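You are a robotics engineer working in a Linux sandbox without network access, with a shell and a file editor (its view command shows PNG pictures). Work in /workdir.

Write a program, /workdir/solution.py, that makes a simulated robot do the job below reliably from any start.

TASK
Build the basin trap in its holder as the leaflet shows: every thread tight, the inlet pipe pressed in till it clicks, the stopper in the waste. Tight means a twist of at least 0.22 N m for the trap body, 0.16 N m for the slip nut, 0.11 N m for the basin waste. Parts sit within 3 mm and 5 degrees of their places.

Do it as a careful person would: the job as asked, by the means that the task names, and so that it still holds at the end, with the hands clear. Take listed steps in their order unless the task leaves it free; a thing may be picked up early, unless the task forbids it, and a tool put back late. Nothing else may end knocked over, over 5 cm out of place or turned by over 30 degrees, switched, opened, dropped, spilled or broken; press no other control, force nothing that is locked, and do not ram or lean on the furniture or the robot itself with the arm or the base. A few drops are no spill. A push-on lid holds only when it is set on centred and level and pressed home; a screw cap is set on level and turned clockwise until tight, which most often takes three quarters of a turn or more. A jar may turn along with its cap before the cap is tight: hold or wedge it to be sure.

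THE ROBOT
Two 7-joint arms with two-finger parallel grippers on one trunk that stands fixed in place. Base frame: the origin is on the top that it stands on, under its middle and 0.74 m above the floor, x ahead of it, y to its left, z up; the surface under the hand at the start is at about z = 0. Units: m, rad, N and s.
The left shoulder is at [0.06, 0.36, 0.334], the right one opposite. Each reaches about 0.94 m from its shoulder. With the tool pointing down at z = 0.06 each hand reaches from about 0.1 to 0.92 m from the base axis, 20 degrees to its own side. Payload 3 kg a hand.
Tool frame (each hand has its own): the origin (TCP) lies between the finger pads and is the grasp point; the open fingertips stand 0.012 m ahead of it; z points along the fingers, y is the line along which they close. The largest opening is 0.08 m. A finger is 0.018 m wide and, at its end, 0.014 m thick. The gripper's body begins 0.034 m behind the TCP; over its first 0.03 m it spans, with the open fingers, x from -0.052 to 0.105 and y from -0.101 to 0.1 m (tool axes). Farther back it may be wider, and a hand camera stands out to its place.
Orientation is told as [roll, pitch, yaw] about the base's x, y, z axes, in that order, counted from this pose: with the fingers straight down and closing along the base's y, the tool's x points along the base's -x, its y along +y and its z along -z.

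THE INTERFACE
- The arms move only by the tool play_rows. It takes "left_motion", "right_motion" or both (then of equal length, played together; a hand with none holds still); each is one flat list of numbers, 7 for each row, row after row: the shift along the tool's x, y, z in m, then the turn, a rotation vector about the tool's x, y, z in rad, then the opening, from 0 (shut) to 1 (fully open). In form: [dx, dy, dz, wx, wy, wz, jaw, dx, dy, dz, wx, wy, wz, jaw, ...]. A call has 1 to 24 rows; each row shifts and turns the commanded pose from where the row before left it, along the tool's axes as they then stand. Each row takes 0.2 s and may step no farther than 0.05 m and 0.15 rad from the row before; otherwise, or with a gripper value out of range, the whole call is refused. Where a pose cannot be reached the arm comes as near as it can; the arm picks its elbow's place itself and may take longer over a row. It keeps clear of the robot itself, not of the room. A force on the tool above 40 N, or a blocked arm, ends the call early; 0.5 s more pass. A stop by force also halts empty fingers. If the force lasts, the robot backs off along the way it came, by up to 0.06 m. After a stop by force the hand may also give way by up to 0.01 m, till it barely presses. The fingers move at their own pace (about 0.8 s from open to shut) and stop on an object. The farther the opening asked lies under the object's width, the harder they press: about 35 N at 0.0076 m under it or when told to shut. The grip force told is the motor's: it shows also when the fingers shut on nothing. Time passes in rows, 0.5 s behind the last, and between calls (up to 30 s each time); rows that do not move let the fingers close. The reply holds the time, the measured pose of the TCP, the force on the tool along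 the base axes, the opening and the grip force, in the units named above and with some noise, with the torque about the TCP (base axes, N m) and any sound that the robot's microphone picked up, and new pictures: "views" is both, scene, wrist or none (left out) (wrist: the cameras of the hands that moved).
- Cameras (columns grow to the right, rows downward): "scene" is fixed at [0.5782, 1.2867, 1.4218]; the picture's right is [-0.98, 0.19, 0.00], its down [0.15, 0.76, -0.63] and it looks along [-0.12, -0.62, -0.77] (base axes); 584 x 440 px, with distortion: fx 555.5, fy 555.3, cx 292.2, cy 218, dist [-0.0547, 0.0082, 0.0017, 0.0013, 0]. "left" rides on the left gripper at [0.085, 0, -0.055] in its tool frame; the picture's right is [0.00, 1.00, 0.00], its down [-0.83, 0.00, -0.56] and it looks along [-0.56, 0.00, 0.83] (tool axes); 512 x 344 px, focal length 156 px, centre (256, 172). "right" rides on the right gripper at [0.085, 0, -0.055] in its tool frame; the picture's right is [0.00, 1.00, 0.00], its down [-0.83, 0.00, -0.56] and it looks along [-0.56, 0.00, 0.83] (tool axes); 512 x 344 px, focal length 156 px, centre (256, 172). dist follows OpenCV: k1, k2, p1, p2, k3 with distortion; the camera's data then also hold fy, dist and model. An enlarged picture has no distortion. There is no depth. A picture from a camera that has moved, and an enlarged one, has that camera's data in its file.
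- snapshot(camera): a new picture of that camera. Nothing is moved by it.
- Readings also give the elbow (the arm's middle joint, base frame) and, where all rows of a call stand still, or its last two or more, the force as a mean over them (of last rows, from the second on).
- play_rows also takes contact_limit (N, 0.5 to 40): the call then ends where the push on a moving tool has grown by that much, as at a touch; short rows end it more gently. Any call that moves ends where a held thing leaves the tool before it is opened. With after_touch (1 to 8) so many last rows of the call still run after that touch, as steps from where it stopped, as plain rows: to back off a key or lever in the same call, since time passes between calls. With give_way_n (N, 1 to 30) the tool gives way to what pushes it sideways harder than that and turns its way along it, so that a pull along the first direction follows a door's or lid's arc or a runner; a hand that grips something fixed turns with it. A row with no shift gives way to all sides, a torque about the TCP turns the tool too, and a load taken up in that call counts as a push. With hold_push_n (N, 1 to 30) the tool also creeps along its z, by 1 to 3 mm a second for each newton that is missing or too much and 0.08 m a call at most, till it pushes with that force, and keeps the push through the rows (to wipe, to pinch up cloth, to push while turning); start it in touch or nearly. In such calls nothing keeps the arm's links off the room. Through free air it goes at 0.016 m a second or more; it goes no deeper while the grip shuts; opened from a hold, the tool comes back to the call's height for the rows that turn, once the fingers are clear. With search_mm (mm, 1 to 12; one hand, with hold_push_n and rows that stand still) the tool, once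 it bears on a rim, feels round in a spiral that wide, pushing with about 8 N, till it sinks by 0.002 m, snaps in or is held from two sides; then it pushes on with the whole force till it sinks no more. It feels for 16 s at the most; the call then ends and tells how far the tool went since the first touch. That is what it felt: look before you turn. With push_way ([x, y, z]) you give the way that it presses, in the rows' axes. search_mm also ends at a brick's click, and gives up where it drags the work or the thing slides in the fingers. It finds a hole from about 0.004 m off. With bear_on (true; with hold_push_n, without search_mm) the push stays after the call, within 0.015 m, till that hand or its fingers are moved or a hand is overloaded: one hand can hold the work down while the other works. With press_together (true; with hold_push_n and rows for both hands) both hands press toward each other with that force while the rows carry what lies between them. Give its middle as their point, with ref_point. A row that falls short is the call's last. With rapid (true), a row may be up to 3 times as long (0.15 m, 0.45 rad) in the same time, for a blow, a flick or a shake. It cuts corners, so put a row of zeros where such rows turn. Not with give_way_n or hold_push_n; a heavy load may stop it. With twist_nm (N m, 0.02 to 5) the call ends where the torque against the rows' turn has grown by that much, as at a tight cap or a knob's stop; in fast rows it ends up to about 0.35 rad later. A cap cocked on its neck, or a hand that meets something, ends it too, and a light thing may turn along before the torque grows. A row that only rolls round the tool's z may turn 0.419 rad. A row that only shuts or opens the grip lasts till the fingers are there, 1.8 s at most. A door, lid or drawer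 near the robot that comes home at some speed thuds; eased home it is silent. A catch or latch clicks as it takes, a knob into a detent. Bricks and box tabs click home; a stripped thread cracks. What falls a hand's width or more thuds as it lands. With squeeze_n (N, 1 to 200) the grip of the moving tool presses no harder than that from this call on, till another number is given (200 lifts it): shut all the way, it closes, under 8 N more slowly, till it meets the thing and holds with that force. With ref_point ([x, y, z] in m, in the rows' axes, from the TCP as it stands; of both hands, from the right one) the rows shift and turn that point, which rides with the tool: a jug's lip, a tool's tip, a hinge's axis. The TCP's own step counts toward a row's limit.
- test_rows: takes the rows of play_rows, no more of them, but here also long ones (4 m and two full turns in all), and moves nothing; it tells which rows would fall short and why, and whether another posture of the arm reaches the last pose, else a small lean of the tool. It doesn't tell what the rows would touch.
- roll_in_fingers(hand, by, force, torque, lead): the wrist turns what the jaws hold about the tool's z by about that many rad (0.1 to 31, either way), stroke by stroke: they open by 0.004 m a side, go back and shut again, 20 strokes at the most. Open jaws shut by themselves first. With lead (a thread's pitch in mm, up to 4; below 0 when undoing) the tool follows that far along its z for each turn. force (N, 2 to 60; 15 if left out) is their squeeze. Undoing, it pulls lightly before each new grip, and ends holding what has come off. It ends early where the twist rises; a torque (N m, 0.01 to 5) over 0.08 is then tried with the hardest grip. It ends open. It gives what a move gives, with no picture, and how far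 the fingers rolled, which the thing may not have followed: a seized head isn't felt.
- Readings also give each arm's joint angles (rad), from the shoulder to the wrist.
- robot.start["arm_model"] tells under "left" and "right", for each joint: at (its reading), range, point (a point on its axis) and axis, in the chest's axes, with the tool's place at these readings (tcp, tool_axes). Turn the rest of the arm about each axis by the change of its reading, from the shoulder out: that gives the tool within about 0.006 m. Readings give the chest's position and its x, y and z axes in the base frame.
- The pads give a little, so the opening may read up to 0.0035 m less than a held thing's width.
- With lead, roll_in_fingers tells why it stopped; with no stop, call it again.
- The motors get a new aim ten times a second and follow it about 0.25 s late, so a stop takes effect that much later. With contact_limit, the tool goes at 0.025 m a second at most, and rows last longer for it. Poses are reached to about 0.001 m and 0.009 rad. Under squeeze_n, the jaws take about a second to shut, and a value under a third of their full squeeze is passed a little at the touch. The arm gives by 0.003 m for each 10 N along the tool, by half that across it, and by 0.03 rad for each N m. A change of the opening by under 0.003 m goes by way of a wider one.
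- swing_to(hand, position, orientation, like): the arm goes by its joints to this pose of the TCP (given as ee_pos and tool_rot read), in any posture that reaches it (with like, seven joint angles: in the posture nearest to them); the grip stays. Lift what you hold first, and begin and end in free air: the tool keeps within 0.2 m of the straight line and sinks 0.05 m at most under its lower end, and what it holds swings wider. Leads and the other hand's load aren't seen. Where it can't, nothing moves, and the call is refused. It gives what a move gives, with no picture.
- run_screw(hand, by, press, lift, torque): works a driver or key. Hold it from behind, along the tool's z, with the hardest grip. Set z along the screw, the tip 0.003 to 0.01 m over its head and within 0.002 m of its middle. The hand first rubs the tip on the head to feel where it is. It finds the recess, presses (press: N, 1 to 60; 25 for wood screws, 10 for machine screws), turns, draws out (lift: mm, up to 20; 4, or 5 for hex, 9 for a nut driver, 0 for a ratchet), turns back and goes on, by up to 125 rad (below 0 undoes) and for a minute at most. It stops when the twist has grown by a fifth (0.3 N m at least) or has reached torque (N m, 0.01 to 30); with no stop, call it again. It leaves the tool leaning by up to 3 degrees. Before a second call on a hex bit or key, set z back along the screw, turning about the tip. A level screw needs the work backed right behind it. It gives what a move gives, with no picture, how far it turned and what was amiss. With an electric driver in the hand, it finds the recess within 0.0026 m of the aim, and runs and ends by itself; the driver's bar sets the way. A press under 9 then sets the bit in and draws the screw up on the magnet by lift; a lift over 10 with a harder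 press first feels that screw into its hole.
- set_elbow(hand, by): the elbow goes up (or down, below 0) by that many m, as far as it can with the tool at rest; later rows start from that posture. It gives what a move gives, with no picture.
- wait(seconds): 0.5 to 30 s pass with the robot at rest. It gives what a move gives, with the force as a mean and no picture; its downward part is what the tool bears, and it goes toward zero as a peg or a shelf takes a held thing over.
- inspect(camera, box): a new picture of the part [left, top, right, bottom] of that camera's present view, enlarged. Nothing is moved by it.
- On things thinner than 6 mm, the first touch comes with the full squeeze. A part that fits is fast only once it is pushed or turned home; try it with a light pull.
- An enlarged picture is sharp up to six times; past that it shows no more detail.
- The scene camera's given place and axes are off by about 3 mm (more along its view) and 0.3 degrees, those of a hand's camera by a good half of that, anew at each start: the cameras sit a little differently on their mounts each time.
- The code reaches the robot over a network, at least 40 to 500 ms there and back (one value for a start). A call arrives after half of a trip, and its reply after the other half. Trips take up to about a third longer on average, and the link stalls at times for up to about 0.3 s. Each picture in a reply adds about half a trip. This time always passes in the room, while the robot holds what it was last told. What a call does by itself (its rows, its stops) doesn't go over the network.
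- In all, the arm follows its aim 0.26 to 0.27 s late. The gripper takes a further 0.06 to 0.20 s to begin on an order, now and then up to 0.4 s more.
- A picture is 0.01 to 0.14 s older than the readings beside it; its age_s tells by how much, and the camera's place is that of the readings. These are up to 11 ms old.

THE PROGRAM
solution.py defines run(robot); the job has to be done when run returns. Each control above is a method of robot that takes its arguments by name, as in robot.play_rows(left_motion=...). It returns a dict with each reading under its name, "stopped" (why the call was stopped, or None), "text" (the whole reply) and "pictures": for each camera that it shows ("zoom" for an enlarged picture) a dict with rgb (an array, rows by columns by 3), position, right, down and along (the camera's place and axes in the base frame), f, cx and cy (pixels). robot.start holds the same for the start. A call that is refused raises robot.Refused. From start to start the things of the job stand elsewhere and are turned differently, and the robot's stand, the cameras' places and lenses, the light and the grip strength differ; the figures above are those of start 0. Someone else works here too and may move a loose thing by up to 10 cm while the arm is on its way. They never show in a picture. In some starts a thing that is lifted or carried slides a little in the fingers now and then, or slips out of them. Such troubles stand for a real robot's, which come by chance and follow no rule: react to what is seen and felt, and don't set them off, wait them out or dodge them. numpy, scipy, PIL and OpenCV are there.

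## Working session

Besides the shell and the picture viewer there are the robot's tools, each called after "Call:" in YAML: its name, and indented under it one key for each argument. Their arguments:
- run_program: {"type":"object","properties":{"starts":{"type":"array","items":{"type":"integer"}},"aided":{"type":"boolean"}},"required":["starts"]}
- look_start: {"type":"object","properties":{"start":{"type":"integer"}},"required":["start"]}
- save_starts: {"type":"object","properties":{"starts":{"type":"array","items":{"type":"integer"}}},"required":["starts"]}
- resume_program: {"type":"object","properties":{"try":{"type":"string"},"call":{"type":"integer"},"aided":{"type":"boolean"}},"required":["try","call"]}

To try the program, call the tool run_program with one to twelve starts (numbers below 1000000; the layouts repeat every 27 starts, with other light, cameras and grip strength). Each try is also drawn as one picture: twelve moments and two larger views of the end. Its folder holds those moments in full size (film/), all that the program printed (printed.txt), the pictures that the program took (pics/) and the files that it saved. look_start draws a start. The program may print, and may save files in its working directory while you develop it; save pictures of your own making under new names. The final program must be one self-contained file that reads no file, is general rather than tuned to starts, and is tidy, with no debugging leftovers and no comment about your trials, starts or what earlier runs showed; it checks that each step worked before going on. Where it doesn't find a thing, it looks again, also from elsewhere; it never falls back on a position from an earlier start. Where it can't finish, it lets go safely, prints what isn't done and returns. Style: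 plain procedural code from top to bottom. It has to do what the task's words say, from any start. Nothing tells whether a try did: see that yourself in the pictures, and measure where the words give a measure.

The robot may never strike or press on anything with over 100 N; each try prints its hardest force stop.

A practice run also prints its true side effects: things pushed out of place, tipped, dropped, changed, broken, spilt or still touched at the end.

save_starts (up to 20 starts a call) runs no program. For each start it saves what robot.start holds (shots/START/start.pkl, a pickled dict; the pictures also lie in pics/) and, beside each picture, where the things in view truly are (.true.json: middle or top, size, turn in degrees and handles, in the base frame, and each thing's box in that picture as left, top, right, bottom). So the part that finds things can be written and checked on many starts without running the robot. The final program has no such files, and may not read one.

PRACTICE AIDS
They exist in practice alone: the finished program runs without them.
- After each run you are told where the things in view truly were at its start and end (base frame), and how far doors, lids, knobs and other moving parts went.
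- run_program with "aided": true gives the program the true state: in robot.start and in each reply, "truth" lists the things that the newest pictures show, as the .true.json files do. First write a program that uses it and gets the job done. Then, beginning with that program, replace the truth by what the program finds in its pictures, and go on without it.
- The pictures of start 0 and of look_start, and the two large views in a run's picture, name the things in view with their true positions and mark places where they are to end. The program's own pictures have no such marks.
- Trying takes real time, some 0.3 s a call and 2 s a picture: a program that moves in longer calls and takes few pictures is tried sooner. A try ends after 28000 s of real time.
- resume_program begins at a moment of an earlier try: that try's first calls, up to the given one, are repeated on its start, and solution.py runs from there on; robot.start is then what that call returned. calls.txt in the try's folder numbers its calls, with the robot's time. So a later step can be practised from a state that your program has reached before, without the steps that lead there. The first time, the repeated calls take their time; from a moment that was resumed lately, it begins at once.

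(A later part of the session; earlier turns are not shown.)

```bash
cd /workdir && cat src/00_head.py src/10_parts.py src/20_kin.py src/30_move.py
```

```text
import cv2
import numpy as np
from scipy.ndimage import map_coordinates
from scipy.optimize import least_squares
from scipy.spatial.transform import Rotation as Rot

HANDS = ('left', 'right')
UP = np.array([0., 0., 1.])
TOOL_DOWN = np.diag([-1., 1., -1.])
FULL_OPENING = 0.08

# What the program knows at the moment: the robot, its last readings and the things on the table.
S = {}


class Trouble(Exception):
    """A step went wrong in a way that the step itself cannot mend."""

# ---------------------------------------------------------------- the things of the job

def shape(colour, outline, rims, **more):
    """A turned part: its section as (radius, height) in mm, and which corners of it show as sharp circles."""
    outline = np.array(outline, float) / 1000
    return dict(colour=colour, outline=outline, rims=outline[rims], radius=outline[:, 0].max(),
                height=outline[:, 1].max(), **more)


PARTS = {
    'trap cup': shape('pale', [(0, 0), (22.5, 0), (22.5, 14), (28.95, 14.2), (29.1, 40.3), (24, 40.3), (25, 52),
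                               (21, 52), (20.3, 51), (20.3, 14), (0, 14)], [3, 4, 6, 7]),
    'hair catcher': shape('teal', [(0, 0), (19.85, 0), (20, 52), (17.7, 52), (17.5, 2), (0, 2)], [1, 2, 3]),
    'cup seal': shape('black', [(26.2, 0), (28.85, 0), (29.1, 4), (25.75, 4)], [0, 1, 2, 3]),
    'trap body': shape('pale', [(25, 0), (29.55, 0), (29.5, 12), (26, 12), (26, 60), (24, 62), (18.5, 62), (19, 74),
                                (16.7, 74), (16.3, 60), (22, 60)], [1, 7, 8]),
    'dip pipe': shape('pale', [(13.5, 0), (15.75, 0), (16, 90), (19.4, 90), (19.4, 91.85), (16, 92), (16.05, 110),
                               (13.5, 110)], [1, 4, 6, 7]),
    'neck seal': shape('red', [(17.3, 0), (19.25, 0), (19.55, 6), (16.5, 6)], [0, 1, 2, 3]),
    'slip nut': shape('pale', [(20, 0), (24.7, 0), (24.7, 22.3), (23, 24), (16.65, 24), (16.8, 20.3), (20, 20.3)],
                      [1, 2, 4, 5]),
    'inlet pipe': shape('pale', [(10.4, 0), (12.55, 0), (13, 15), (16, 15), (16, 32), (25.1, 32.5), (25.1, 48),
                                 (22.15, 48), (21.2, 47), (21.2, 35), (10.45, 35)], [1, 5, 6, 7, 10]),
    'waste washer': shape('blue', [(14.6, 0), (20.05, 0), (20.35, 4), (14.1, 4)], [0, 1, 2, 3]),
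    'basin waste': shape('chrome', [(17, 0), (20.15, 0), (20.5, 29), (29.25, 29.1), (29.3, 35.9), (28, 37), (18, 37),
                                    (17, 36)], [1, 3, 4, 6]),
    'waste stopper': shape('black', [(0, 0), (16.5, 0), (16.5, 7), (21, 7), (21, 10), (7, 11), (7, 26.5), (5.5, 28),
                                     (0, 28)], [3, 4, 6]),
}
SEALS = ('cup seal', 'neck seal', 'waste washer')
OUTLET_REACH, OUTLET_HEIGHT, OUTLET_RADIUS = 0.0565, 0.038, 0.021
HOLDER_PLATE = (0.0602, 0.05, 0.0095)
HOLDER_HEXAGONS, HOLDER_TOP = (0.0237, 0.0342), 0.02245
BOARD, RIB_TOP = (0.11, 0.038, 0.01), 0.018
LEAFLET_WIDTH, LEAFLET_DEPTH, LEAFLET_HEIGHT, LEAFLET_LEAN = 0.42, 0.195, 0.265, 0.125

# ---------------------------------------------------------------- geometry of the robot

# Balls that fill the right arm (the left is its mirror image): link, place from the shoulder at zero angles, radius.
LINK_BALLS = np.array([
    [1, 0, 0, -.17, .06], [1, 0, -.01, -.11, .062], [1, 0, -.045, -.055, .06], [1, 0, -.07, 0, .062],
    [2, 0, 0, 0, .06], [2, 0, .07, 0, .062], [2, 0, .045, .055, .06], [2, 0, .01, .11, .062], [2, 0, 0, .17, .06],
    [3, 0, 0, .22, .058], [3, .035, .03, .27, .056], [3, .0825, .055, .316, .058],
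    [4, .0825, -.055, .316, .058], [4, .04, -.03, .365, .056], [4, 0, 0, .415, .058],
    [5, 0, 0, .47, .058], [5, 0, .04, .525, .052], [5, 0, .072, .585, .042], [5, 0, .085, .64, .042],
    [5, 0, .075, .7, .056], [6, 0, 0, .7, .054], [6, -.045, 0, .695, .05], [6, -.088, 0, .66, .05],
    [6, -.088, 0, .715, .047], [7, -.088, 0, .76, .046], [7, -.088, 0, .79, .046]])
# Balls that fill the gripper's body and its camera, in the tool frame.
HAND_BALLS = np.array(
    [[0, y, -.058, .025] for y in np.linspace(-.075, .075, 7)]
    + [[0, y, -.088, .031] for y in np.linspace(-.072, .072, 5)]
    + [[0, y, z, r] for y, z, r in ((-.088, -.048, .016), (.088, -.048, .016), (-.06, -.125, .03), (.06, -.125, .03))]
    + [[-.036, y, z, .02] for y in (-.014, .014) for z in (-.058, -.08)]
    + [[.09, 0, -.062, .022], [.06, 0, -.08, .014]])
# Balls that fill the feet of both arms and the mast between them, in the base frame.
STAND_BALLS = np.array(
    [[x, side * .36 + y, z, r] for side in (1, -1)
     for x, y, z, r in ((.06, 0, .03, .075), (.06, 0, .1, .062), (-.02, 0, .05, .08),
                        (.01, .06, .01, .038), (.01, -.06, .01, .038))]
    + [[0, 0, .025, .056], [0, 0, .07, .042]]
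    + [[x, y, .1, .018] for x in (-.09, -.05, .02, .045, .068) for y in (-.014, .014)]
    + [[-.226 * (z - .11), 0, z, .028] for z in np.arange(.13, 1.1, .04)])


def unit(v):
    return v / np.linalg.norm(v, axis=-1, keepdims=True)


def heading(angle):
    return np.stack([np.cos(angle), np.sin(angle), 0 * angle], -1)


def wrap(angle, period=2 * np.pi):
    return (angle + period / 2) % period - period / 2


def turned(vector):
    return Rot.from_rotvec(vector).as_matrix()


def tool_axes(yaw, pitch=0.0, roll=0.0):
    """Tool axes for the angles as the robot tells them."""
    return Rot.from_euler('xyz', np.stack(np.broadcast_arrays(roll, pitch, yaw), -1)).as_matrix() @ TOOL_DOWN


def tool_angles(axes):
    return Rot.from_matrix(axes @ TOOL_DOWN).as_euler('xyz')


def load_arm(start, hand):
    """The arm's joints and tool in the base frame with all angles at zero."""
    model = start['arm_model'][hand]
    turn, shift, points, axes = np.eye(3), np.array(start['chest position'], float), [], []
    for point, axis, angle in zip(np.array(model['point']), unit(np.array(model['axis'])), model['at']):
        points.append(turn @ point + shift)
        axes.append(turn @ axis)
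        back = turned(-angle * axis)
        shift, turn = shift + turn @ (point - back @ point), turn @ back
    mirror = [1, -1 if hand == 'left' else 1, 1]
    return dict(points=np.array(points), axes=np.array(axes), range=np.array(model['range']),
                cross=np.array([np.cross(np.eye(3), axis) for axis in axes]),
                tcp=turn @ model['tcp'] + shift, tool=turn @ np.array(model['tool_axes']).T,
                balls=LINK_BALLS[:, 1:4] * mirror + points[0])


def forward(hand, q):
    """For rows of joint angles: the TCP, the tool axes, and each link's turn and shift."""
    arm, q = S['arm'][hand], np.atleast_2d(q)
    turn, shift, turns, shifts = np.eye(3)[None], np.zeros((1, 3)), [], []
    for i, (k, point) in enumerate(zip(arm['cross'], arm['points'])):
        angle = q[:, i, None, None]
        step = np.eye(3) + np.sin(angle) * k + (1 - np.cos(angle)) * (k @ k)
        shift, turn = shift + (turn @ (point - step @ point)[..., None])[..., 0], turn @ step
        turns.append(turn)
        shifts.append(shift)
    return turn @ arm['tcp'] + shift, turn @ arm['tool'], np.stack(turns, 1), np.stack(shifts, 1)


def inverse(hand, place, axes, q, rounds=30, margin=0.05):
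    """Joint angles near the rows of q that reach the poses, and which of them do."""
    arm, q = S['arm'][hand], np.array(np.atleast_2d(q), float)
    low, high = arm['range'][:, 0] + margin, arm['range'][:, 1] - margin
    for left in range(rounds, -1, -1):
        q = np.clip(q, low, high)
        tcp, tool, turns, shifts = forward(hand, q)
        error = np.hstack([place - tcp, 0.3 * Rot.from_matrix(axes @ tool.transpose(0, 2, 1)).as_rotvec()])
        done = np.linalg.norm(error, axis=1) < 5e-4
        if left == 0 or done.all():
            return q, done
        axis = np.einsum('nkij,kj->nki', turns, arm['axes'])
        lever = tcp[:, None] - np.einsum('nkij,kj->nki', turns, arm['points']) - shifts
        jacobian = np.concatenate([np.cross(axis, lever), 0.3 * axis], 2)
        for _ in range(2):
            square = jacobian.transpose(0, 2, 1) @ jacobian + 4e-4 * np.eye(6)
            step = (jacobian @ np.linalg.solve(square, error[..., None]))[..., 0]
            jacobian = jacobian * ~((q <= low) & (step < 0) | (q >= high) & (step > 0))[..., None]
        q = q + step * np.minimum(1, 0.5 / (np.abs(step).max(1, keepdims=True) + 1e-9))


def postures(hand, place, axes, tries=6):
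    """Several elbow-up postures for each pose: the index of the pose and the joint angles."""
    arm, side = S['arm'][hand], -1 if hand == 'left' else 1
    axes = axes.reshape(-1, 3, 3)
    index = np.repeat(np.arange(len(axes)), tries)
    place, axes = np.broadcast_to(place, (len(axes), 3))[index], axes[index]
    wrist = place - 0.2 * axes[:, :, 2] - arm['points'][0]
    bearing, reach = np.arctan2(wrist[:, 1], wrist[:, 0]), np.hypot(wrist[:, 0], wrist[:, 1])
    yaw = np.arctan2(axes[:, 1, 1], axes[:, 0, 1]) - np.pi / 2
    middle = arm['range'][6].mean()
    q = np.tile([0., 0., 0., 0., 0., 1., 0.], (len(index), 1))
    q[:, 0], q[:, 1], q[:, 3] = side * bearing, 2.2 * reach - 0.9, 3.6 - 3 * reach
    q[:, 6] = middle + wrap(side * (bearing - yaw) - middle)
    scatter = S['random'].normal(size=q.shape) * [.7, .5, .7, .1, .7, .3, .5]
    scatter[::tries] = 0
    q, done = inverse(hand, place, axes, q + scatter)
    return index[done], q[done]


def awkwardness(hand, q):
    """How far postures are from an upright elbow with room left in every joint."""
    limits = S['arm'][hand]['range']
    room = np.minimum(q - limits[:, 0], limits[:, 1] - q)
    elbow = robot_balls(hand, q, 0)[0][:, 11:13, 2].mean(1)
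    return (0.25 * (q[:, 2] ** 2 + q[:, 4] ** 2) + 12 * (np.maximum(0.3 - room, 0) ** 2).sum(1)
            + 8 * np.maximum(0.5 - elbow, 0) + 3 * np.maximum(0.95 - q[:, 3], 0))


def robot_balls(hand, q, opening, load=()):
    """Middles and radii of the balls that fill an arm, its gripper, its fingers and its load."""
    tcp, tool, turns, shifts = forward(hand, q)
    link = LINK_BALLS[:, 0].astype(int) - 1
    fingers = [[0, side * (opening / 2 + y), z, r] for side in (1, -1)
               for y, z, r in ((.006, .001, .011), (.012, -.02, .014))]
    local = np.vstack([HAND_BALLS, fingers, *load])
    middles = np.concatenate([np.einsum('nbij,bj->nbi', turns[:, link], S['arm'][hand]['balls']) + shifts[:, link],
                              np.einsum('nij,bj->nbi', tool, local[:, :3]) + tcp[:, None]], 1)
    return middles, np.concatenate([LINK_BALLS[:, 4], local[:, 3]])


def ball_gap(middles, radii, others, other_radii):
    """The least gap, for each row, between two sets of balls."""
    square = ((middles ** 2).sum(-1)[..., None] + (others ** 2).sum(-1)[..., None, :]
              - 2 * middles @ np.swapaxes(others, -1, -2))
    return (np.sqrt(np.maximum(square, 0)) - radii[:, None] - other_radii).min((1, 2))


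def clearance(hand, q, opening, load=(), skip=(), alone=False):
    """The least gap, for each posture, to the robot itself, the room and the things not in skip."""
    middles, radii = robot_balls(hand, q, opening, load)
    fingers = len(LINK_BALLS) + len(HAND_BALLS)
    gaps = [ball_gap(middles[:, 9:], radii[9:], STAND_BALLS[:, :3], STAND_BALLS[:, 3]) - 0.01,
            ball_gap(middles[:, 19:], radii[19:], middles[:, :9], radii[:9]) - 0.01,
            (middles[:, 9:fingers, 2] - radii[9:fingers]).min(1) - 0.01]
    if not alone:
        other = other_hand(hand)
        theirs, their_radii = robot_balls(other, joints(other), FULL_OPENING, S['load'][other])
        gaps.append(ball_gap(middles, radii, theirs[0], their_radii) - 0.015)
    middles, radii = middles[:, 9:], radii[9:]
    for name, (x, y, radius, top) in obstacles():
        if name not in skip:
            out, over = np.hypot(middles[..., 0] - x, middles[..., 1] - y) - radius, middles[..., 2] - top
            gap = np.hypot(np.maximum(out, 0), np.maximum(over, 0)) + np.minimum(np.maximum(out, over), 0)
            gaps.append((gap - radii).min(1))
    for planes in S['solids'].values():
        gaps.append(((middles @ planes[:, :3].T - planes[:, 3]).max(-1) - radii).min(1))
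    return np.min(gaps, 0)


def other_hand(hand):
    return HANDS[1 - HANDS.index(hand)]

# ---------------------------------------------------------------- moving

def call(control, **arguments):
    """Use a control of the robot and keep its readings."""
    reply = getattr(S['robot'], control)(**arguments)
    if 'left_ee_pos' in reply:
        S['now'] = reply
    return reply


def joints(hand):
    return np.array(S['now'][hand + '_joint angles'])


def pose(hand):
    roll, pitch, yaw = S['now'][hand + '_tool_rot']
    return np.array(S['now'][hand + '_ee_pos']), tool_axes(yaw, pitch, roll)


def play(hand, steps, **options):
    """Play rows of six numbers with the grip as last told."""
    rows = [float(value) for step in steps for value in (*step, S['jaw'][hand])]
    return call('play_rows', **{hand + '_motion': rows}, **options)


def shift(hand, offset, turn=(0, 0, 0), stride=0.03, **options):
    """Shift and turn the tool in a straight line; both are given along the base axes."""
    axes, offset = pose(hand)[1], np.array(offset, float)
    turn = axes.T @ turn
    count = int(max(1, np.ceil(np.linalg.norm(offset) / stride), np.ceil(np.linalg.norm(turn) / 0.14)))
    steps = [[*((axes @ turned(turn * i / count)).T @ offset / count), *(turn / count)] for i in range(count)]
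    for first in range(0, count, 24):
        reply = play(hand, steps[first:first + 24], **options)
        if reply['stopped']:
            break
    return reply


def glide(hand, place, axes=None, **options):
    """Go to a pose in a straight line."""
    here, now = pose(hand)
    turn = np.zeros(3) if axes is None else Rot.from_matrix(axes @ now.T).as_rotvec()
    return shift(hand, place - here, turn, **options)


def set_opening(hand, opening, **options):
    S['jaw'][hand] = float(np.clip(opening / FULL_OPENING, 0, 1))
    return play(hand, np.zeros((2, 6)), **options)


def way_is_free(hand, start, goal, need):
    """Whether the straight way by the joints keeps the gap needed, or near its ends as much as they have."""
    count = int(np.abs(goal - start).max() / 0.04) + 3
    way = np.linspace(start, goal, count)
    gap = clearance(hand, way, S['now'][hand + '_opening'], S['load'][hand])
    tcp = forward(hand, way)[0]
    least = np.minimum(gap[0] + 0.15 * np.linalg.norm(tcp - tcp[0], axis=1),
                       gap[-1] + 0.15 * np.linalg.norm(tcp - tcp[-1], axis=1)) - 0.003
    return (gap >= np.minimum(need, least)).all() and tcp[:, 2].min() > min(tcp[0, 2], tcp[-1, 2]) - 0.02


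def find_way(hand, goal):
    """Postures that lead to the goal through free air, by way of up to two raised ones."""
    start = joints(hand)
    for need in (0.035, 0.02, 0.008):
        if way_is_free(hand, start, goal, need):
            return [goal]
        share = S['random'].uniform(-0.1, 1.1, (160, 1))
        stops = start + share * (goal - start) + S['random'].normal(size=(160, 7)) * 0.15
        tcp, tool = forward(hand, stops)[:2]
        tcp += S['random'].normal(size=tcp.shape) * 0.06
        tcp[:, 2] = np.maximum(tcp[:, 2], S['random'].uniform(0.2, 0.48, len(tcp)))
        stops, done = inverse(hand, tcp, tool, stops)
        stops = stops[done & (clearance(hand, stops, S['now'][hand + '_opening'], S['load'][hand]) > need)]
        stops = stops[np.argsort(np.linalg.norm(stops - start, axis=1) + np.linalg.norm(stops - goal, axis=1))]
        firsts, lasts = [], []
        for stop in stops:
            from_start, to_goal = way_is_free(hand, start, stop, need), way_is_free(hand, stop, goal, need)
            if from_start and to_goal:
                return [stop, goal]
            firsts += [stop] * int(from_start)
            lasts += [stop] * int(to_goal)
        for first in firsts[:8]:
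            for last in lasts[:8]:
                if way_is_free(hand, first, last, need):
                    return [first, last, goal]
    return None


def travel(hand, goal):
    """Bring the arm into a posture, in swings short enough to keep to the planned way."""
    way = find_way(hand, goal)
    if way is None:
        raise Trouble('no free way for the %s arm' % hand)
    for stop in way:
        start = joints(hand)
        count = int(np.ceil(max(np.abs(stop - start)[:6].max() / 0.6, abs(stop[6] - start[6]) / 1.5, 1e-3)))
        for q in np.linspace(start, stop, count + 1)[1:]:
            tcp, tool = forward(hand, q)[:2]
            try:
                reply = call('swing_to', hand=hand, position=tcp[0].tolist(),
                             orientation=tool_angles(tool[0]).tolist(), like=q.tolist())
            except S['robot'].Refused as refusal:
                raise Trouble('the %s arm cannot swing there: %s' % (hand, refusal))
            if reply['stopped']:
                raise Trouble('the %s arm was stopped: %s' % (hand, reply['stopped']))
```

```bash
cd /workdir && cat src/40_see.py dev.py exhead.py solution.py
```

```text
# ---------------------------------------------------------------- pictures

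def view_of(hand, picture):
    """A picture with its camera's data and the places of the arms when it was taken."""
    return dict(hand=hand, place=np.array(picture['position']), rgb=np.array(picture['rgb'], np.float32),
                axes=np.array([picture['right'], picture['down'], picture['along']]).T, f=picture['f'],
                middle=np.array([picture['cx'], picture['cy']]) - 0.5, readings=S['now'])


def camera(view, error=None):
    """The true place and axes of a view's camera, given how it sits on its mount."""
    error = S['mount error'][view['hand']] if error is None else error
    return view['place'] + view['axes'] @ error[:3], view['axes'] @ turned(error[3:])


def project(view, points, error=None):
    place, axes = camera(view, error)
    local = (points - place) @ axes
    return local[..., :2] / np.maximum(local[..., 2:], 1e-3) * view['f'] + view['middle']


def in_picture(view, pixels, border=1):
    return ((pixels > border) & (pixels < np.array(view['rgb'].shape[1::-1]) - 1 - border)).all(-1)


def sample(image, pixels):
    """The image's values at rows of places between pixels; zero outside."""
    flat = np.asarray(pixels, np.float32).reshape(-1, 2)
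    padded = np.resize(flat, (len(flat) // 1024 + 1, 1024, 2))
    values = cv2.remap(image, padded, None, cv2.INTER_LINEAR).reshape(-1, *image.shape[2:])
    return values[:len(flat)].reshape(pixels.shape[:-1] + image.shape[2:])


def present_view(hand):
    """The wide view that the hand's camera has now, without a picture."""
    (tcp, axes), view = pose(hand), S['lens'][hand]
    return dict(view, place=tcp + axes @ view['place'], axes=axes @ view['axes'])


def snapshot(hand):
    return view_of(hand, call('snapshot', camera=hand)['pictures'][hand])


def enlarge(hand, box):
    return view_of(hand, call('inspect', camera=hand, box=[int(v) for v in box])['pictures']['zoom'])


def close_up(hand, points):
    """An enlarged picture that shows all of the points."""
    view = present_view(hand)
    pixels, size = project(view, points), np.array(view['rgb'].shape[1::-1])
    half = size * np.clip((np.ptp(pixels, axis=0) / size).max(), 1 / 6, 1) / 2
    middle = np.clip((pixels.min(0) + pixels.max(0)) / 2, half, size - half)
    return enlarge(hand, [*(middle - half), *(middle + half)])


def hidden_by_robot(view, points, swell=0.004, fingers=True):
    """Which of the points lie behind the robot's arms, feet or mast as the view's camera sees them."""
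    eye, readings = camera(view)[0], view['readings']
    balls = [robot_balls(hand, readings[hand + '_joint angles'], readings[hand + '_opening']) for hand in HANDS]
    middles = np.vstack([STAND_BALLS[:, :3]] + [ball[0][0] for ball in balls]) - eye
    radii = np.concatenate([STAND_BALLS[:, 3]] + [ball[1] for ball in balls]) + swell
    keep = np.linalg.norm(middles, axis=1) > radii + 0.01
    rays = points - eye
    length = np.linalg.norm(rays, axis=1, keepdims=True)
    along = rays / length @ middles[keep].T
    nearest = np.clip(along, 0, length)
    return ((middles[keep] ** 2).sum(1) - 2 * nearest * along + nearest ** 2 < radii[keep] ** 2).any(1)


# ---------------------------------------------------------------- finding things on the table

MAP_CORNER, MAP_STEP, MAP_SIZE = np.array([-0.15, -0.6]), 0.0015, (800, 1000)
TABLE_COLOUR = np.array([52., 73., 97.])


def map_points(every):
    x, y = np.meshgrid(np.arange(0, MAP_SIZE[0], every), np.arange(0, MAP_SIZE[1], every))
    return np.dstack([np.dstack([x, y]) * MAP_STEP + MAP_CORNER, 0 * x])


def ramp(value, low, high):
    return np.clip((value - low) / (high - low), 0, 1).astype(np.float32)


def colour_classes(rgb):
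    """How much each pixel looks like each kind of thing, in a picture balanced on the table's colour."""
    total = rgb.sum(-1) + 12
    red, green, blue = np.moveaxis(rgb, -1, 0)
    blueness, greenness, light = (blue - red) / total, (2 * green - red - blue) / total, total / 234
    plain = ramp(np.abs(greenness), 0.14, 0.08)
    table = ramp(blueness, 0.09, 0.15) * plain * ramp(light, 0.22, 0.36)
    return dict(
        table=table, pale=ramp(blueness, 0.15, 0.09) * ramp(blueness, -0.16, -0.1) * plain * ramp(light, 0.3, 0.5),
        chrome=np.maximum(1 - table, ramp(light, 1.4, 1.8)) * ramp(blueness, -0.2, -0.12) * plain,
        teal=ramp(greenness, 0.1, 0.18) * ramp(blueness, 0.05, 0.12),
        black=ramp(light, 0.62, 0.42) * ramp(np.abs(blueness), 0.17, 0.1) * plain,
        red=ramp(greenness, -0.1, -0.2) * ramp(blueness, -0.1, -0.2),
        blue=ramp(blueness, 0.22, 0.3) * plain,
        wood=ramp(blueness, -0.1, -0.18) * ramp(greenness, -0.14, -0.08))


def table_map(views):
    """Views from one place, the widest first, laid out on the table's plane."""
    points, eye = map_points(1), camera(views[0])[0]
    rgb, seen = np.zeros(points.shape, np.float32), np.zeros(points.shape[:2], bool)
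    for view in views:
        pixels = project(view, points)
        inside = in_picture(view, pixels)
        rgb[inside], seen = sample(view['rgb'], pixels[inside]), seen | inside
    coarse = map_points(4)
    hidden = hidden_by_robot(views[0], coarse.reshape(-1, 3)).reshape(coarse.shape[:2])
    seen &= cv2.resize(hidden.astype(np.float32), MAP_SIZE) < 0.5
    seen &= np.linalg.norm(points[..., :2] - eye[:2], axis=-1) < 2.2 * eye[2]
    near = rgb[seen & (np.linalg.norm(points[..., :2] - [0.3, 0.1], axis=-1) < 0.5)][::7]
    blueness = (near[:, 2] - near[:, 0]) / (near.sum(1) + 12)
    balance = TABLE_COLOUR / np.median(near[blueness >= np.percentile(blueness, 85) - 0.06], axis=0)
    classes = colour_classes(cv2.GaussianBlur(rgb, (0, 0), 0.6) * balance.astype(np.float32))
    return dict(classes, eye=eye, seen=seen.astype(np.float32), views=views, balance=balance)


def on_map(chart, layer, points):
    """A layer's values where the camera sees these points in space."""
    eye = chart['eye']
    scale = eye[2] / np.maximum(eye[2] - points[..., 2:], 1e-3)
    return sample(chart[layer], (eye[:2] + (points[..., :2] - eye[:2]) * scale - MAP_CORNER) / MAP_STEP)


def mask_solids(chart):
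    """Mark as unseen what lies behind the leaflet or the trap."""
    coarse, eye = map_points(4), chart['eye']
    hidden = np.zeros(coarse.shape[:2], bool)
    for height in np.arange(0, min(LEAFLET_HEIGHT, eye[2]), 0.01):
        points = coarse + (eye - coarse) * height / eye[2]
        if 'leaflet' in S['solids']:
            planes = S['solids']['leaflet']
            hidden |= (points @ planes[:, :3].T - planes[:, 3]).max(-1) < 0.003
        if S['built'] and height < trap_top():
            hidden |= np.linalg.norm(points[..., :2] - S['holder'][:2], axis=-1) < 0.031
    chart['seen'] *= cv2.resize(hidden.astype(np.float32), MAP_SIZE) < 0.5


def placed(local, poses):
    """Points of a thing in the base frame, for rows of its x, y and yaw."""
    along = heading(poses[:, 2:3])
    return (poses[:, None] * [1, 1, 0] + local[:, :1] * along + local[:, 1:2] * np.cross(UP, along)
            + local[:, 2:] * UP)


def find_flat_thing(charts, colour, inside, outside, filling, yaws, coarse):
    """The x, y and yaw at which points inside a border have the colour and points outside it the table's."""
    def score(poses, spread):
        total = weight = filled = room = 0
        for chart in charts:
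            inner, outer = placed(inside(spread), poses), placed(outside(spread), poses)
            seen = on_map(chart, 'seen', inner) * on_map(chart, 'seen', outer)
            total = total + (seen * on_map(chart, colour, inner) * on_map(chart, 'table', outer)).sum(1)
            weight = weight + seen.sum(1)
            middle = placed(filling, poses)
            seen = on_map(chart, 'seen', middle)
            filled, room = filled + (seen * on_map(chart, colour, middle)).sum(1), room + seen.sum(1)
        return total / (weight + 0.2 * len(inside(spread))) * filled / (room + 1)

    spots = map_points(int(coarse / MAP_STEP)).reshape(-1, 3)
    spots = spots[np.max([on_map(chart, 'seen', spots) * on_map(chart, colour, spots) for chart in charts], 0) > 0.3]
    spots = spots[np.linalg.norm(spots, axis=1) < 0.85]
    if not len(spots):
        return np.zeros(3), 0.0
    scores = np.array([score(spots + yaw * UP, coarse) for yaw in yaws])
    turn, spot = np.unravel_index(scores.argmax(), scores.shape)
    best, steps = spots[spot] + yaws[turn] * UP, np.array([coarse, coarse, yaws[1] - yaws[0]])
    grid = np.mgrid[-4:5, -4:5, -4:5].reshape(3, -1).T / 4
    for share in (1.5, 0.7, 0.3):
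        poses = best + grid * steps * share
        scores = score(poses, max(0.004, coarse * share / 3))
        top = scores > 0.98 * scores.max()
        best = poses[top].mean(0) if top.any() else best
    return best, scores.max()


def find_slab(charts, colour, size):
    """The place of a rectangular slab."""
    side = np.linspace(-0.8, 0.8, 6)
    border = np.array([(s, e) for e in (-1, 1) for s in side] + [(e, s) for e in (-1, 1) for s in side])
    outward = np.pad(np.trunc(border), ((0, 0), (0, 1)))
    border = np.column_stack([border * size[:2], np.full(len(border), size[2] / 2)])
    return find_flat_thing(charts, colour, lambda spread: border - spread * outward,
                           lambda spread: border + (spread + 0.003) * outward, border * [0.5, 0.6, 2],
                           np.radians(np.arange(0, 180, 7.5)), 0.009)


def find_leaflet(charts):
    """The leaflet's faces as planes; its pose is that of the middle of its foot, with y to the back."""
    half, slope = LEAFLET_WIDTH / 2, unit(np.array([0, LEAFLET_LEAN, LEAFLET_HEIGHT]))
    across, rise = np.eye(3)[0], np.linspace(0.01, 0.16, 5)
    border = np.array([x * across for x in np.linspace(-0.9, 0.9, 10) * half]
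                      + [e * half * across + r * slope for e in (-1, 1) for r in rise])
    inward = np.array([slope] * 10 + [across] * 5 + [-across] * 5)
    outward = np.array([[0, -1, 0]] * 10 + [-across] * 5 + [across] * 5)
    filling = np.array([x * half * across + r * slope for x in (-.8, -.3, .3, .8) for r in (0.04, 0.12, 0.2)])
    shifted = np.array([0, -0.02, 0])
    place, score = find_flat_thing(charts, 'pale', lambda spread: border + spread * inward + shifted,
                                   lambda spread: border + spread * outward + shifted, filling + shifted,
                                   np.radians(np.arange(0, 360, 7.5)), 0.024)
    x = heading(place[2])
    y, foot = np.cross(UP, x), placed(shifted[None], place[None])[0, 0]
    front = slope[1] * UP - slope[2] * y
    return np.array([[*x, x @ foot + half], [*-x, half - x @ foot], [*y, y @ foot + LEAFLET_DEPTH],
                     [*UP, LEAFLET_HEIGHT], [*front, front @ foot]]), score


def find_wall(charts):
    """The wall as a plane: it stands on the table's far edge, which is square with the holder."""
    sides = heading(S['holder'][2] + np.arange(4) * np.pi / 2)
    away = sides[1::2][np.argmax(sides[1::2] @ S['solids']['leaflet'][2, :3])]
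    points = map_points(4)
    table = np.max([on_map(chart, 'seen', points) * on_map(chart, 'table', points) for chart in charts], 0) > 0.8
    table = cv2.morphologyEx(table.astype(np.uint8), cv2.MORPH_OPEN, np.ones((5, 5))) > 0
    return np.array([[*-away, -np.percentile(points[table] @ away, 99.8)]])


def outline_score(chart, name, feet):
    """How well an upright part with its foot at these places matches its colour's outline, and how much is seen."""
    part, eye = PARTS[name], chart['eye']
    corners = part['outline'][cv2.convexHull(np.float32(part['outline']), returnPoints=False)[:, 0]]
    around = heading(np.linspace(0, 2 * np.pi, 20, endpoint=False))[:, :2]
    scale = eye[2] / (eye[2] - feet[:, 2:] - corners[:, 1])
    reach = ((feet[:, :2] - eye[:2]) @ around.T)[..., None] + corners[:, 0]
    outermost = (reach * scale[:, None]).argmax(-1)
    scale = np.take_along_axis(scale, outermost, 1)[..., None]
    border = eye[:2] + (feet[:, None, :2] - eye[:2] + corners[outermost, :1] * around) * scale

    def layer(kind, outward):
        return sample(chart[kind], (border + outward * around - MAP_CORNER) / MAP_STEP)

    seen = layer('seen', 0.003) * layer('seen', -0.003)
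    match = layer(part['colour'], -0.0022) * (1 - layer(part['colour'], 0.003))
    return (seen * match).mean(1), seen.mean(1)


def rest_height(name, places):
    """How high the foot of a part lies at these places: seals rest on the ribs of their board."""
    if name not in SEALS or S['board'] is None:
        return np.zeros(len(places))
    along = heading(S['board'][2])[:2]
    local = (places[:, :2] - S['board'][:2]) @ np.array([along, [-along[1], along[0]]]).T
    return np.where((np.abs(local) < BOARD[:2]).all(1), RIB_TOP, 0.0)


def outline_candidates(charts, name, count=4):
    """The few places where a part's outline fits best."""
    part, feet = PARTS[name], map_points(2)
    near = np.zeros(feet.shape[:2], np.float32)
    for chart in charts:
        size = int(2 * part['radius'] / MAP_STEP) | 1
        chart['near'] = cv2.blur(chart[part['colour']] * chart['seen'], (size, size))
        near = np.maximum(near, on_map(chart, 'near', feet + part['height'] / 2 * UP))
    likely = (near > (0.08 if name in SEALS else 0.25)) & (np.linalg.norm(feet, axis=-1) < 0.95)
    if not likely.any():
        return []
    feet[likely, 2] = rest_height(name, feet[likely])
    match, weight = np.zeros_like(near), np.zeros_like(near)
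    for chart in charts:
        one = np.zeros_like(near)
        one[likely], seen = outline_score(chart, name, feet[likely])
        match += (one + cv2.dilate(one, np.ones((3, 3)))) / 2
        weight[likely] += seen
    score, found = match * likely / np.maximum(weight + 0.1, 0.8), []
    while len(found) < count and score.max() > 0.25:
        best = np.unravel_index(score.argmax(), score.shape)
        found.append((feet[best].copy(), float(score[best])))
        score[np.linalg.norm(feet[..., :2] - feet[best][:2], axis=-1) < 0.03] = 0
    return found

# ---- dev helpers (not part of the final program)
import pickle, os, time
np.set_printoptions(suppress=True,precision=4,linewidth=200)
def brief(h,r=None):
    r=r or S['now']
    return f"t={r['time']} p={np.round(r[h+'_ee_pos'],4)} r={np.round(r[h+'_tool_rot'],3)} F={r[h+'_ft_force']} T={r[h+'_torque']} o={r[h+'_opening']} g={r[h+'_grip_force']} stop={r['stopped']} {extra(r)}"
def extra(r):
    return ' | '.join(l for l in r['text'].split('\n') if not l.startswith(('left_','right_','chest','time:')))
def truth_of(n):
    import json
    d={}
    for c in ('scene','left','right'):
        for o in json.load(open(f'/workdir/shots/{n}/pics/000_{c}.true.json'))['things']: d[o['name']]=o
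    return d
def init_offline(st):
    S.update(now=st,arm={h:load_arm(st,h) for h in HANDS},random=np.random.default_rng(0),load={h:() for h in HANDS},jaw={h:1. for h in HANDS},solids={},built=[],board=None)
< truncated lines 291-347 >
...0, .7, .054], [6, -.045, 0, .695, .05], [6, -.088, 0, .66, .05],
    [6, -.088, 0, .715, .047], [7, -.088, 0, .76, .046], [7, -.088, 0, .79, .046]])
# Balls that fill the gripper's body and its camera, in the tool frame.
HAND_BALLS = np.array(
    [[0, y, -.058, .025] for y in np.linspace(-.075, .075, 7)]
    + [[0, y, -.088, .031] for y in np.linspace(-.072, .072, 5)]
    + [[0, y, z, r] for y, z, r in ((-.088, -.048, .016), (.088, -.048, .016), (-.06, -.125, .03), (.06, -.125, .03))]
    + [[-.036, y, z, .02] for y in (-.014, .014) for z in (-.058, -.08)]
    + [[.09, 0, -.062, .022], [.06, 0, -.08, .014]])
# Balls that fill the feet of both arms and the mast between them, in the base frame.
STAND_BALLS = np.array(
    [[x, side * .36 + y, z, r] for side in (1, -1)
     for x, y, z, r in ((.06, 0, .03, .075), (.06, 0, .1, .062), (-.02, 0, .05, .08),
                        (.01, .06, .01, .038), (.01, -.06, .01, .038))]
    + [[0, 0, .025, .056], [0, 0, .07, .042]]
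    + [[x, y, .1, .018] for x in (-.09, -.05, .02, .045, .068) for y in (-.014, .014)]
    + [[-.226 * (z - .11), 0, z, .028] for z in np.arange(.13, 1.1, .04)])


def unit(v):
    return v / np.linalg.norm(v, axis=-1, keepdims=True)


def heading(angle):
    return np.stack([np.cos(angle), np.sin(angle), 0 * angle], -1)


def wrap(angle, period=2 * np.pi):
    return (angle + period / 2) % period - period / 2


def turned(vector):
    return Rot.from_rotvec(vector).as_matrix()


def tool_axes(yaw, pitch=0.0, roll=0.0):
    """Tool axes for the angles as the robot tells them."""
    return Rot.from_euler('xyz', np.stack(np.broadcast_arrays(roll, pitch, yaw), -1)).as_matrix() @ TOOL_DOWN


def tool_angles(axes):
    return Rot.from_matrix(axes @ TOOL_DOWN).as_euler('xyz')


def load_arm(start, hand):
    """The arm's joints and tool in the base frame with all angles at zero."""
    model = start['arm_model'][hand]
    turn, shift, points, axes = np.eye(3), np.array(start['chest position'], float), [], []
    for point, axis, angle in zip(np.array(model['point']), unit(np.array(model['axis'])), model['at']):
        points.append(turn @ point + shift)
        axes.append(turn @ axis)
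        back = turned(-angle * axis)
        shift, turn = shift + turn @ (point - back @ point), turn @ back
    mirror = [1, -1 if hand == 'left' else 1, 1]
    return dict(points=np.array(points), axes=np.array(axes), range=np.array(model['range']),
                cross=np.array([np.cross(np.eye(3), axis) for axis in axes]),
                tcp=turn @ model['tcp'] + shift, tool=turn @ np.array(model['tool_axes']).T,
                balls=LINK_BALLS[:, 1:4] * mirror + points[0])


def forward(hand, q):
    """For rows of joint angles: the TCP, the tool axes, and each link's turn and shift."""
    arm, q = S['arm'][hand], np.atleast_2d(q)
    turn, shift, turns, shifts = np.eye(3)[None], np.zeros((1, 3)), [], []
    for i, (k, point) in enumerate(zip(arm['cross'], arm['points'])):
        angle = q[:, i, None, None]
        step = np.eye(3) + np.sin(angle) * k + (1 - np.cos(angle)) * (k @ k)
        shift, turn = shift + (turn @ (point - step @ point)[..., None])[..., 0], turn @ step
        turns.append(turn)
        shifts.append(shift)
    return turn @ arm['tcp'] + shift, turn @ arm['tool'], np.stack(turns, 1), np.stack(shifts, 1)


def inverse(hand, place, axes, q, rounds=30, margin=0.05):
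    """Joint angles near the rows of q that reach the poses, and which of them do."""
    arm, q = S['arm'][hand], np.array(np.atleast_2d(q), float)
    low, high = arm['range'][:, 0] + margin, arm['range'][:, 1] - margin
    for left in range(rounds, -1, -1):
        q = np.clip(q, low, high)
        tcp, tool, turns, shifts = forward(hand, q)
        error = np.hstack([place - tcp, 0.3 * Rot.from_matrix(axes @ tool.transpose(0, 2, 1)).as_rotvec()])
        done = np.linalg.norm(error, axis=1) < 5e-4
        if left == 0 or done.all():
            return q, done
        axis = np.einsum('nkij,kj->nki', turns, arm['axes'])
        lever = tcp[:, None] - np.einsum('nkij,kj->nki', turns, arm['points']) - shifts
        jacobian = np.concatenate([np.cross(axis, lever), 0.3 * axis], 2)
        for _ in range(2):
            square = jacobian.transpose(0, 2, 1) @ jacobian + 4e-4 * np.eye(6)
            step = (jacobian @ np.linalg.solve(square, error[..., None]))[..., 0]
            jacobian = jacobian * ~((q <= low) & (step < 0) | (q >= high) & (step > 0))[..., None]
        q = q + step * np.minimum(1, 0.5 / (np.abs(step).max(1, keepdims=True) + 1e-9))


def postures(hand, place, axes, tries=6):
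    """Several elbow-up postures for each pose: the index of the pose and the joint angles."""
    arm, side = S['arm'][hand], -1 if hand == 'left' else 1
    axes = axes.reshape(-1, 3, 3)
    index = np.repeat(np.arange(len(axes)), tries)
    place, axes = np.broadcast_to(place, (len(axes), 3))[index], axes[index]
    wrist = place - 0.2 * axes[:, :, 2] - arm['points'][0]
    bearing, reach = np.arctan2(wrist[:, 1], wrist[:, 0]), np.hypot(wrist[:, 0], wrist[:, 1])
    yaw = np.arctan2(axes[:, 1, 1], axes[:, 0, 1]) - np.pi / 2
    middle = arm['range'][6].mean()
    q = np.tile([0., 0., 0., 0., 0., 1., 0.], (len(index), 1))
    q[:, 0], q[:, 1], q[:, 3] = side * bearing, 2.2 * reach - 0.9, 3.6 - 3 * reach
    q[:, 6] = middle + wrap(side * (bearing - yaw) - middle)
    scatter = S['random'].normal(size=q.shape) * [.7, .5, .7, .1, .7, .3, .5]
    scatter[::tries] = 0
    q, done = inverse(hand, place, axes, q + scatter)
    return index[done], q[done]


def awkwardness(hand, q):
    """How far postures are from an upright elbow with room left in every joint."""
    limits = S['arm'][hand]['range']
    room = np.minimum(q - limits[:, 0], limits[:, 1] - q)
    elbow = robot_balls(hand, q, 0)[0][:, 11:13, 2].mean(1)
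    return (0.25 * (q[:, 2] ** 2 + q[:, 4] ** 2) + 12 * (np.maximum(0.3 - room, 0) ** 2).sum(1)
            + 8 * np.maximum(0.5 - elbow, 0) + 3 * np.maximum(0.95 - q[:, 3], 0))


def robot_balls(hand, q, opening, load=()):
    """Middles and radii of the balls that fill an arm, its gripper, its fingers and its load."""
    tcp, tool, turns, shifts = forward(hand, q)
    link = LINK_BALLS[:, 0].astype(int) - 1
    fingers = [[0, side * (opening / 2 + y), z, r] for side in (1, -1)
               for y, z, r in ((.006, .001, .011), (.012, -.02, .014))]
    local = np.vstack([HAND_BALLS, fingers, *load])
    middles = np.concatenate([np.einsum('nbij,bj->nbi', turns[:, link], S['arm'][hand]['balls']) + shifts[:, link],
                              np.einsum('nij,bj->nbi', tool, local[:, :3]) + tcp[:, None]], 1)
    return middles, np.concatenate([LINK_BALLS[:, 4], local[:, 3]])


def ball_gap(middles, radii, others, other_radii):
    """The least gap, for each row, between two sets of balls."""
    square = ((middles ** 2).sum(-1)[..., None] + (others ** 2).sum(-1)[..., None, :]
              - 2 * middles @ np.swapaxes(others, -1, -2))
    return (np.sqrt(np.maximum(square, 0)) - radii[:, None] - other_radii).min((1, 2))


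def clearance(hand, q, opening, load=(), skip=(), alone=False):
    """The least gap, for each posture, to the robot itself, the room and the things not in skip."""
    middles, radii = robot_balls(hand, q, opening, load)
    fingers = len(LINK_BALLS) + len(HAND_BALLS)
    gaps = [ball_gap(middles[:, 9:], radii[9:], STAND_BALLS[:, :3], STAND_BALLS[:, 3]) - 0.01,
            ball_gap(middles[:, 19:], radii[19:], middles[:, :9], radii[:9]) - 0.01,
            (middles[:, 9:fingers, 2] - radii[9:fingers]).min(1) - 0.01]
    if not alone:
        other = other_hand(hand)
        theirs, their_radii = robot_balls(other, joints(other), FULL_OPENING, S['load'][other])
        gaps.append(ball_gap(middles, radii, theirs[0], their_radii) - 0.015)
    middles, radii = middles[:, 9:], radii[9:]
    for name, (x, y, radius, top) in obstacles():
        if name not in skip:
            out, over = np.hypot(middles[..., 0] - x, middles[..., 1] - y) - radius, middles[..., 2] - top
            gap = np.hypot(np.maximum(out, 0), np.maximum(over, 0)) + np.minimum(np.maximum(out, over), 0)
            gaps.append((gap - radii).min(1))
    for planes in S['solids'].values():
        gaps.append(((middles @ planes[:, :3].T - planes[:, 3]).max(-1) - radii).min(1))
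    return np.min(gaps, 0)


def other_hand(hand):
    return HANDS[1 - HANDS.index(hand)]

# ---------------------------------------------------------------- moving

def call(control, **arguments):
    """Use a control of the robot and keep its readings."""
    reply = getattr(S['robot'], control)(**arguments)
    if 'left_ee_pos' in reply:
        S['now'] = reply
    return reply


def joints(hand):
    return np.array(S['now'][hand + '_joint angles'])


def pose(hand):
    roll, pitch, yaw = S['now'][hand + '_tool_rot']
    return np.array(S['now'][hand + '_ee_pos']), tool_axes(yaw, pitch, roll)


def play(hand, steps, **options):
    """Play rows of six numbers with the grip as last told."""
    rows = [float(value) for step in steps for value in (*step, S['jaw'][hand])]
    return call('play_rows', **{hand + '_motion': rows}, **options)


def shift(hand, offset, turn=(0, 0, 0), stride=0.03, **options):
    """Shift and turn the tool in a straight line; both are given along the base axes."""
    axes, offset = pose(hand)[1], np.array(offset, float)
    turn = axes.T @ turn
    count = int(max(1, np.ceil(np.linalg.norm(offset) / stride), np.ceil(np.linalg.norm(turn) / 0.14)))
    steps = [[*((axes @ turned(turn * i / count)).T @ offset / count), *(turn / count)] for i in range(count)]
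    for first in range(0, count, 24):
        reply = play(hand, steps[first:first + 24], **options)
        if reply['stopped']:
            break
    return reply


def glide(hand, place, axes=None, **options):
    """Go to a pose in a straight line."""
    here, now = pose(hand)
    turn = np.zeros(3) if axes is None else Rot.from_matrix(axes @ now.T).as_rotvec()
    return shift(hand, place - here, turn, **options)


def set_opening(hand, opening, **options):
    S['jaw'][hand] = float(np.clip(opening / FULL_OPENING, 0, 1))
    return play(hand, np.zeros((2, 6)), **options)


def way_is_free(hand, start, goal, need):
    """Whether the straight way by the joints keeps the gap needed, or near its ends as much as they have."""
    count = int(np.abs(goal - start).max() / 0.04) + 3
    way = np.linspace(start, goal, count)
    gap = clearance(hand, way, S['now'][hand + '_opening'], S['load'][hand])
    tcp = forward(hand, way)[0]
    least = np.minimum(gap[0] + 0.15 * np.linalg.norm(tcp - tcp[0], axis=1),
                       gap[-1] + 0.15 * np.linalg.norm(tcp - tcp[-1], axis=1)) - 0.003
    return (gap >= np.minimum(need, least)).all() and tcp[:, 2].min() > min(tcp[0, 2], tcp[-1, 2]) - 0.02


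def find_way(hand, goal):
    """Postures that lead to the goal through free air, by way of up to two raised ones."""
    start = joints(hand)
    for need in (0.035, 0.02, 0.008):
        if way_is_free(hand, start, goal, need):
            return [goal]
        share = S['random'].uniform(-0.1, 1.1, (160, 1))
        stops = start + share * (goal - start) + S['random'].normal(size=(160, 7)) * 0.15
        tcp, tool = forward(hand, stops)[:2]
        tcp += S['random'].normal(size=tcp.shape) * 0.06
        tcp[:, 2] = np.maximum(tcp[:, 2], S['random'].uniform(0.2, 0.48, len(tcp)))
        stops, done = inverse(hand, tcp, tool, stops)
        stops = stops[done & (clearance(hand, stops, S['now'][hand + '_opening'], S['load'][hand]) > need)]
        stops = stops[np.argsort(np.linalg.norm(stops - start, axis=1) + np.linalg.norm(stops - goal, axis=1))]
        firsts, lasts = [], []
        for stop in stops:
            from_start, to_goal = way_is_free(hand, start, stop, need), way_is_free(hand, stop, goal, need)
            if from_start and to_goal:
                return [stop, goal]
            firsts += [stop] * int(from_start)
            lasts += [stop] * int(to_goal)
        for first in firsts[:8]:
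            for last in lasts[:8]:
                if way_is_free(hand, first, last, need):
                    return [first, last, goal]
    return None


def travel(hand, goal):
    """Bring the arm into a posture, in swings short enough to keep to the planned way."""
    way = find_way(hand, goal)
    if way is None:
        raise Trouble('no free way for the %s arm' % hand)
    for stop in way:
        start = joints(hand)
        count = int(np.ceil(max(np.abs(stop - start)[:6].max() / 0.6, abs(stop[6] - start[6]) / 1.5, 1e-3)))
        for q in np.linspace(start, stop, count + 1)[1:]:
            tcp, tool = forward(hand, q)[:2]
            try:
                reply = call('swing_to', hand=hand, position=tcp[0].tolist(),
                             orientation=tool_angles(tool[0]).tolist(), like=q.tolist())
            except S['robot'].Refused as refusal:
                raise Trouble('the %s arm cannot swing there: %s' % (hand, refusal))
            if reply['stopped']:
                raise Trouble('the %s arm was stopped: %s' % (hand, reply['stopped']))

# ---- dev helpers (not part of the final program)
import pickle, os, time
np.set_printoptions(suppress=True,precision=4,linewidth=200)
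def brief(h,r=None):
    r=r or S['now']
    return f"t={r['time']} p={np.round(r[h+'_ee_pos'],4)} r={np.round(r[h+'_tool_rot'],3)} F={r[h+'_ft_force']} T={r[h+'_torque']} o={r[h+'_opening']} g={r[h+'_grip_force']} stop={r['stopped']} {extra(r)}"
def extra(r):
    return ' | '.join(l for l in r['text'].split('\n') if not l.startswith(('left_','right_','chest','time:')))
def truth_of(n):
    import json
    d={}
    for c in ('scene','left','right'):
        for o in json.load(open(f'/workdir/shots/{n}/pics/000_{c}.true.json'))['things']: d[o['name']]=o
    return d
def obstacles(): return []
def run(robot):
    S.update(robot=robot,now=robot.start,arm={h:load_arm(robot.start,h) for h in HANDS},random=np.random.default_rng(0),load={h:() for h in HANDS},jaw={h:1. for h in HANDS},solids={})
    call('play_rows',**{h+'_motion':[0,0,(pose(h)[0][2]-0.44)/5,0,0,0,1.]*5 for h in HANDS})
    S['solids']={'all':np.array([[0,0,1,0.3]])}
    out=[]
    for h,P,y in (('left',[.42,.42,.45],-np.pi/2),('right',[.36,-.11,.45],np.pi/2)):
        q0=joints(h); p0,R0=pose(h)
        glide(h,np.array(P),tool_axes(y),stride=0.045); print(brief(h))
        for s in np.linspace(0,1,12): q0,ok=inverse(h,p0+s*(P-p0),tool_axes(y*s),q0)
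        print(joints(h),q0[0])
    for h in HANDS:
        out.append((h,'wide',robot.snapshot(camera=h)['pictures'][h]))
        for box in ([86,0,266,121],[246,0,426,121],[86,105,266,226],[246,105,426,226]):
            out.append((h,'tile',robot.inspect(camera=h,box=box)['pictures']['zoom']))
    out.append(('scene','wide',robot.snapshot(camera='scene')['pictures']['scene']))
    pickle.dump((out,dict(S['now'])),open('survey.pkl','wb'))
```

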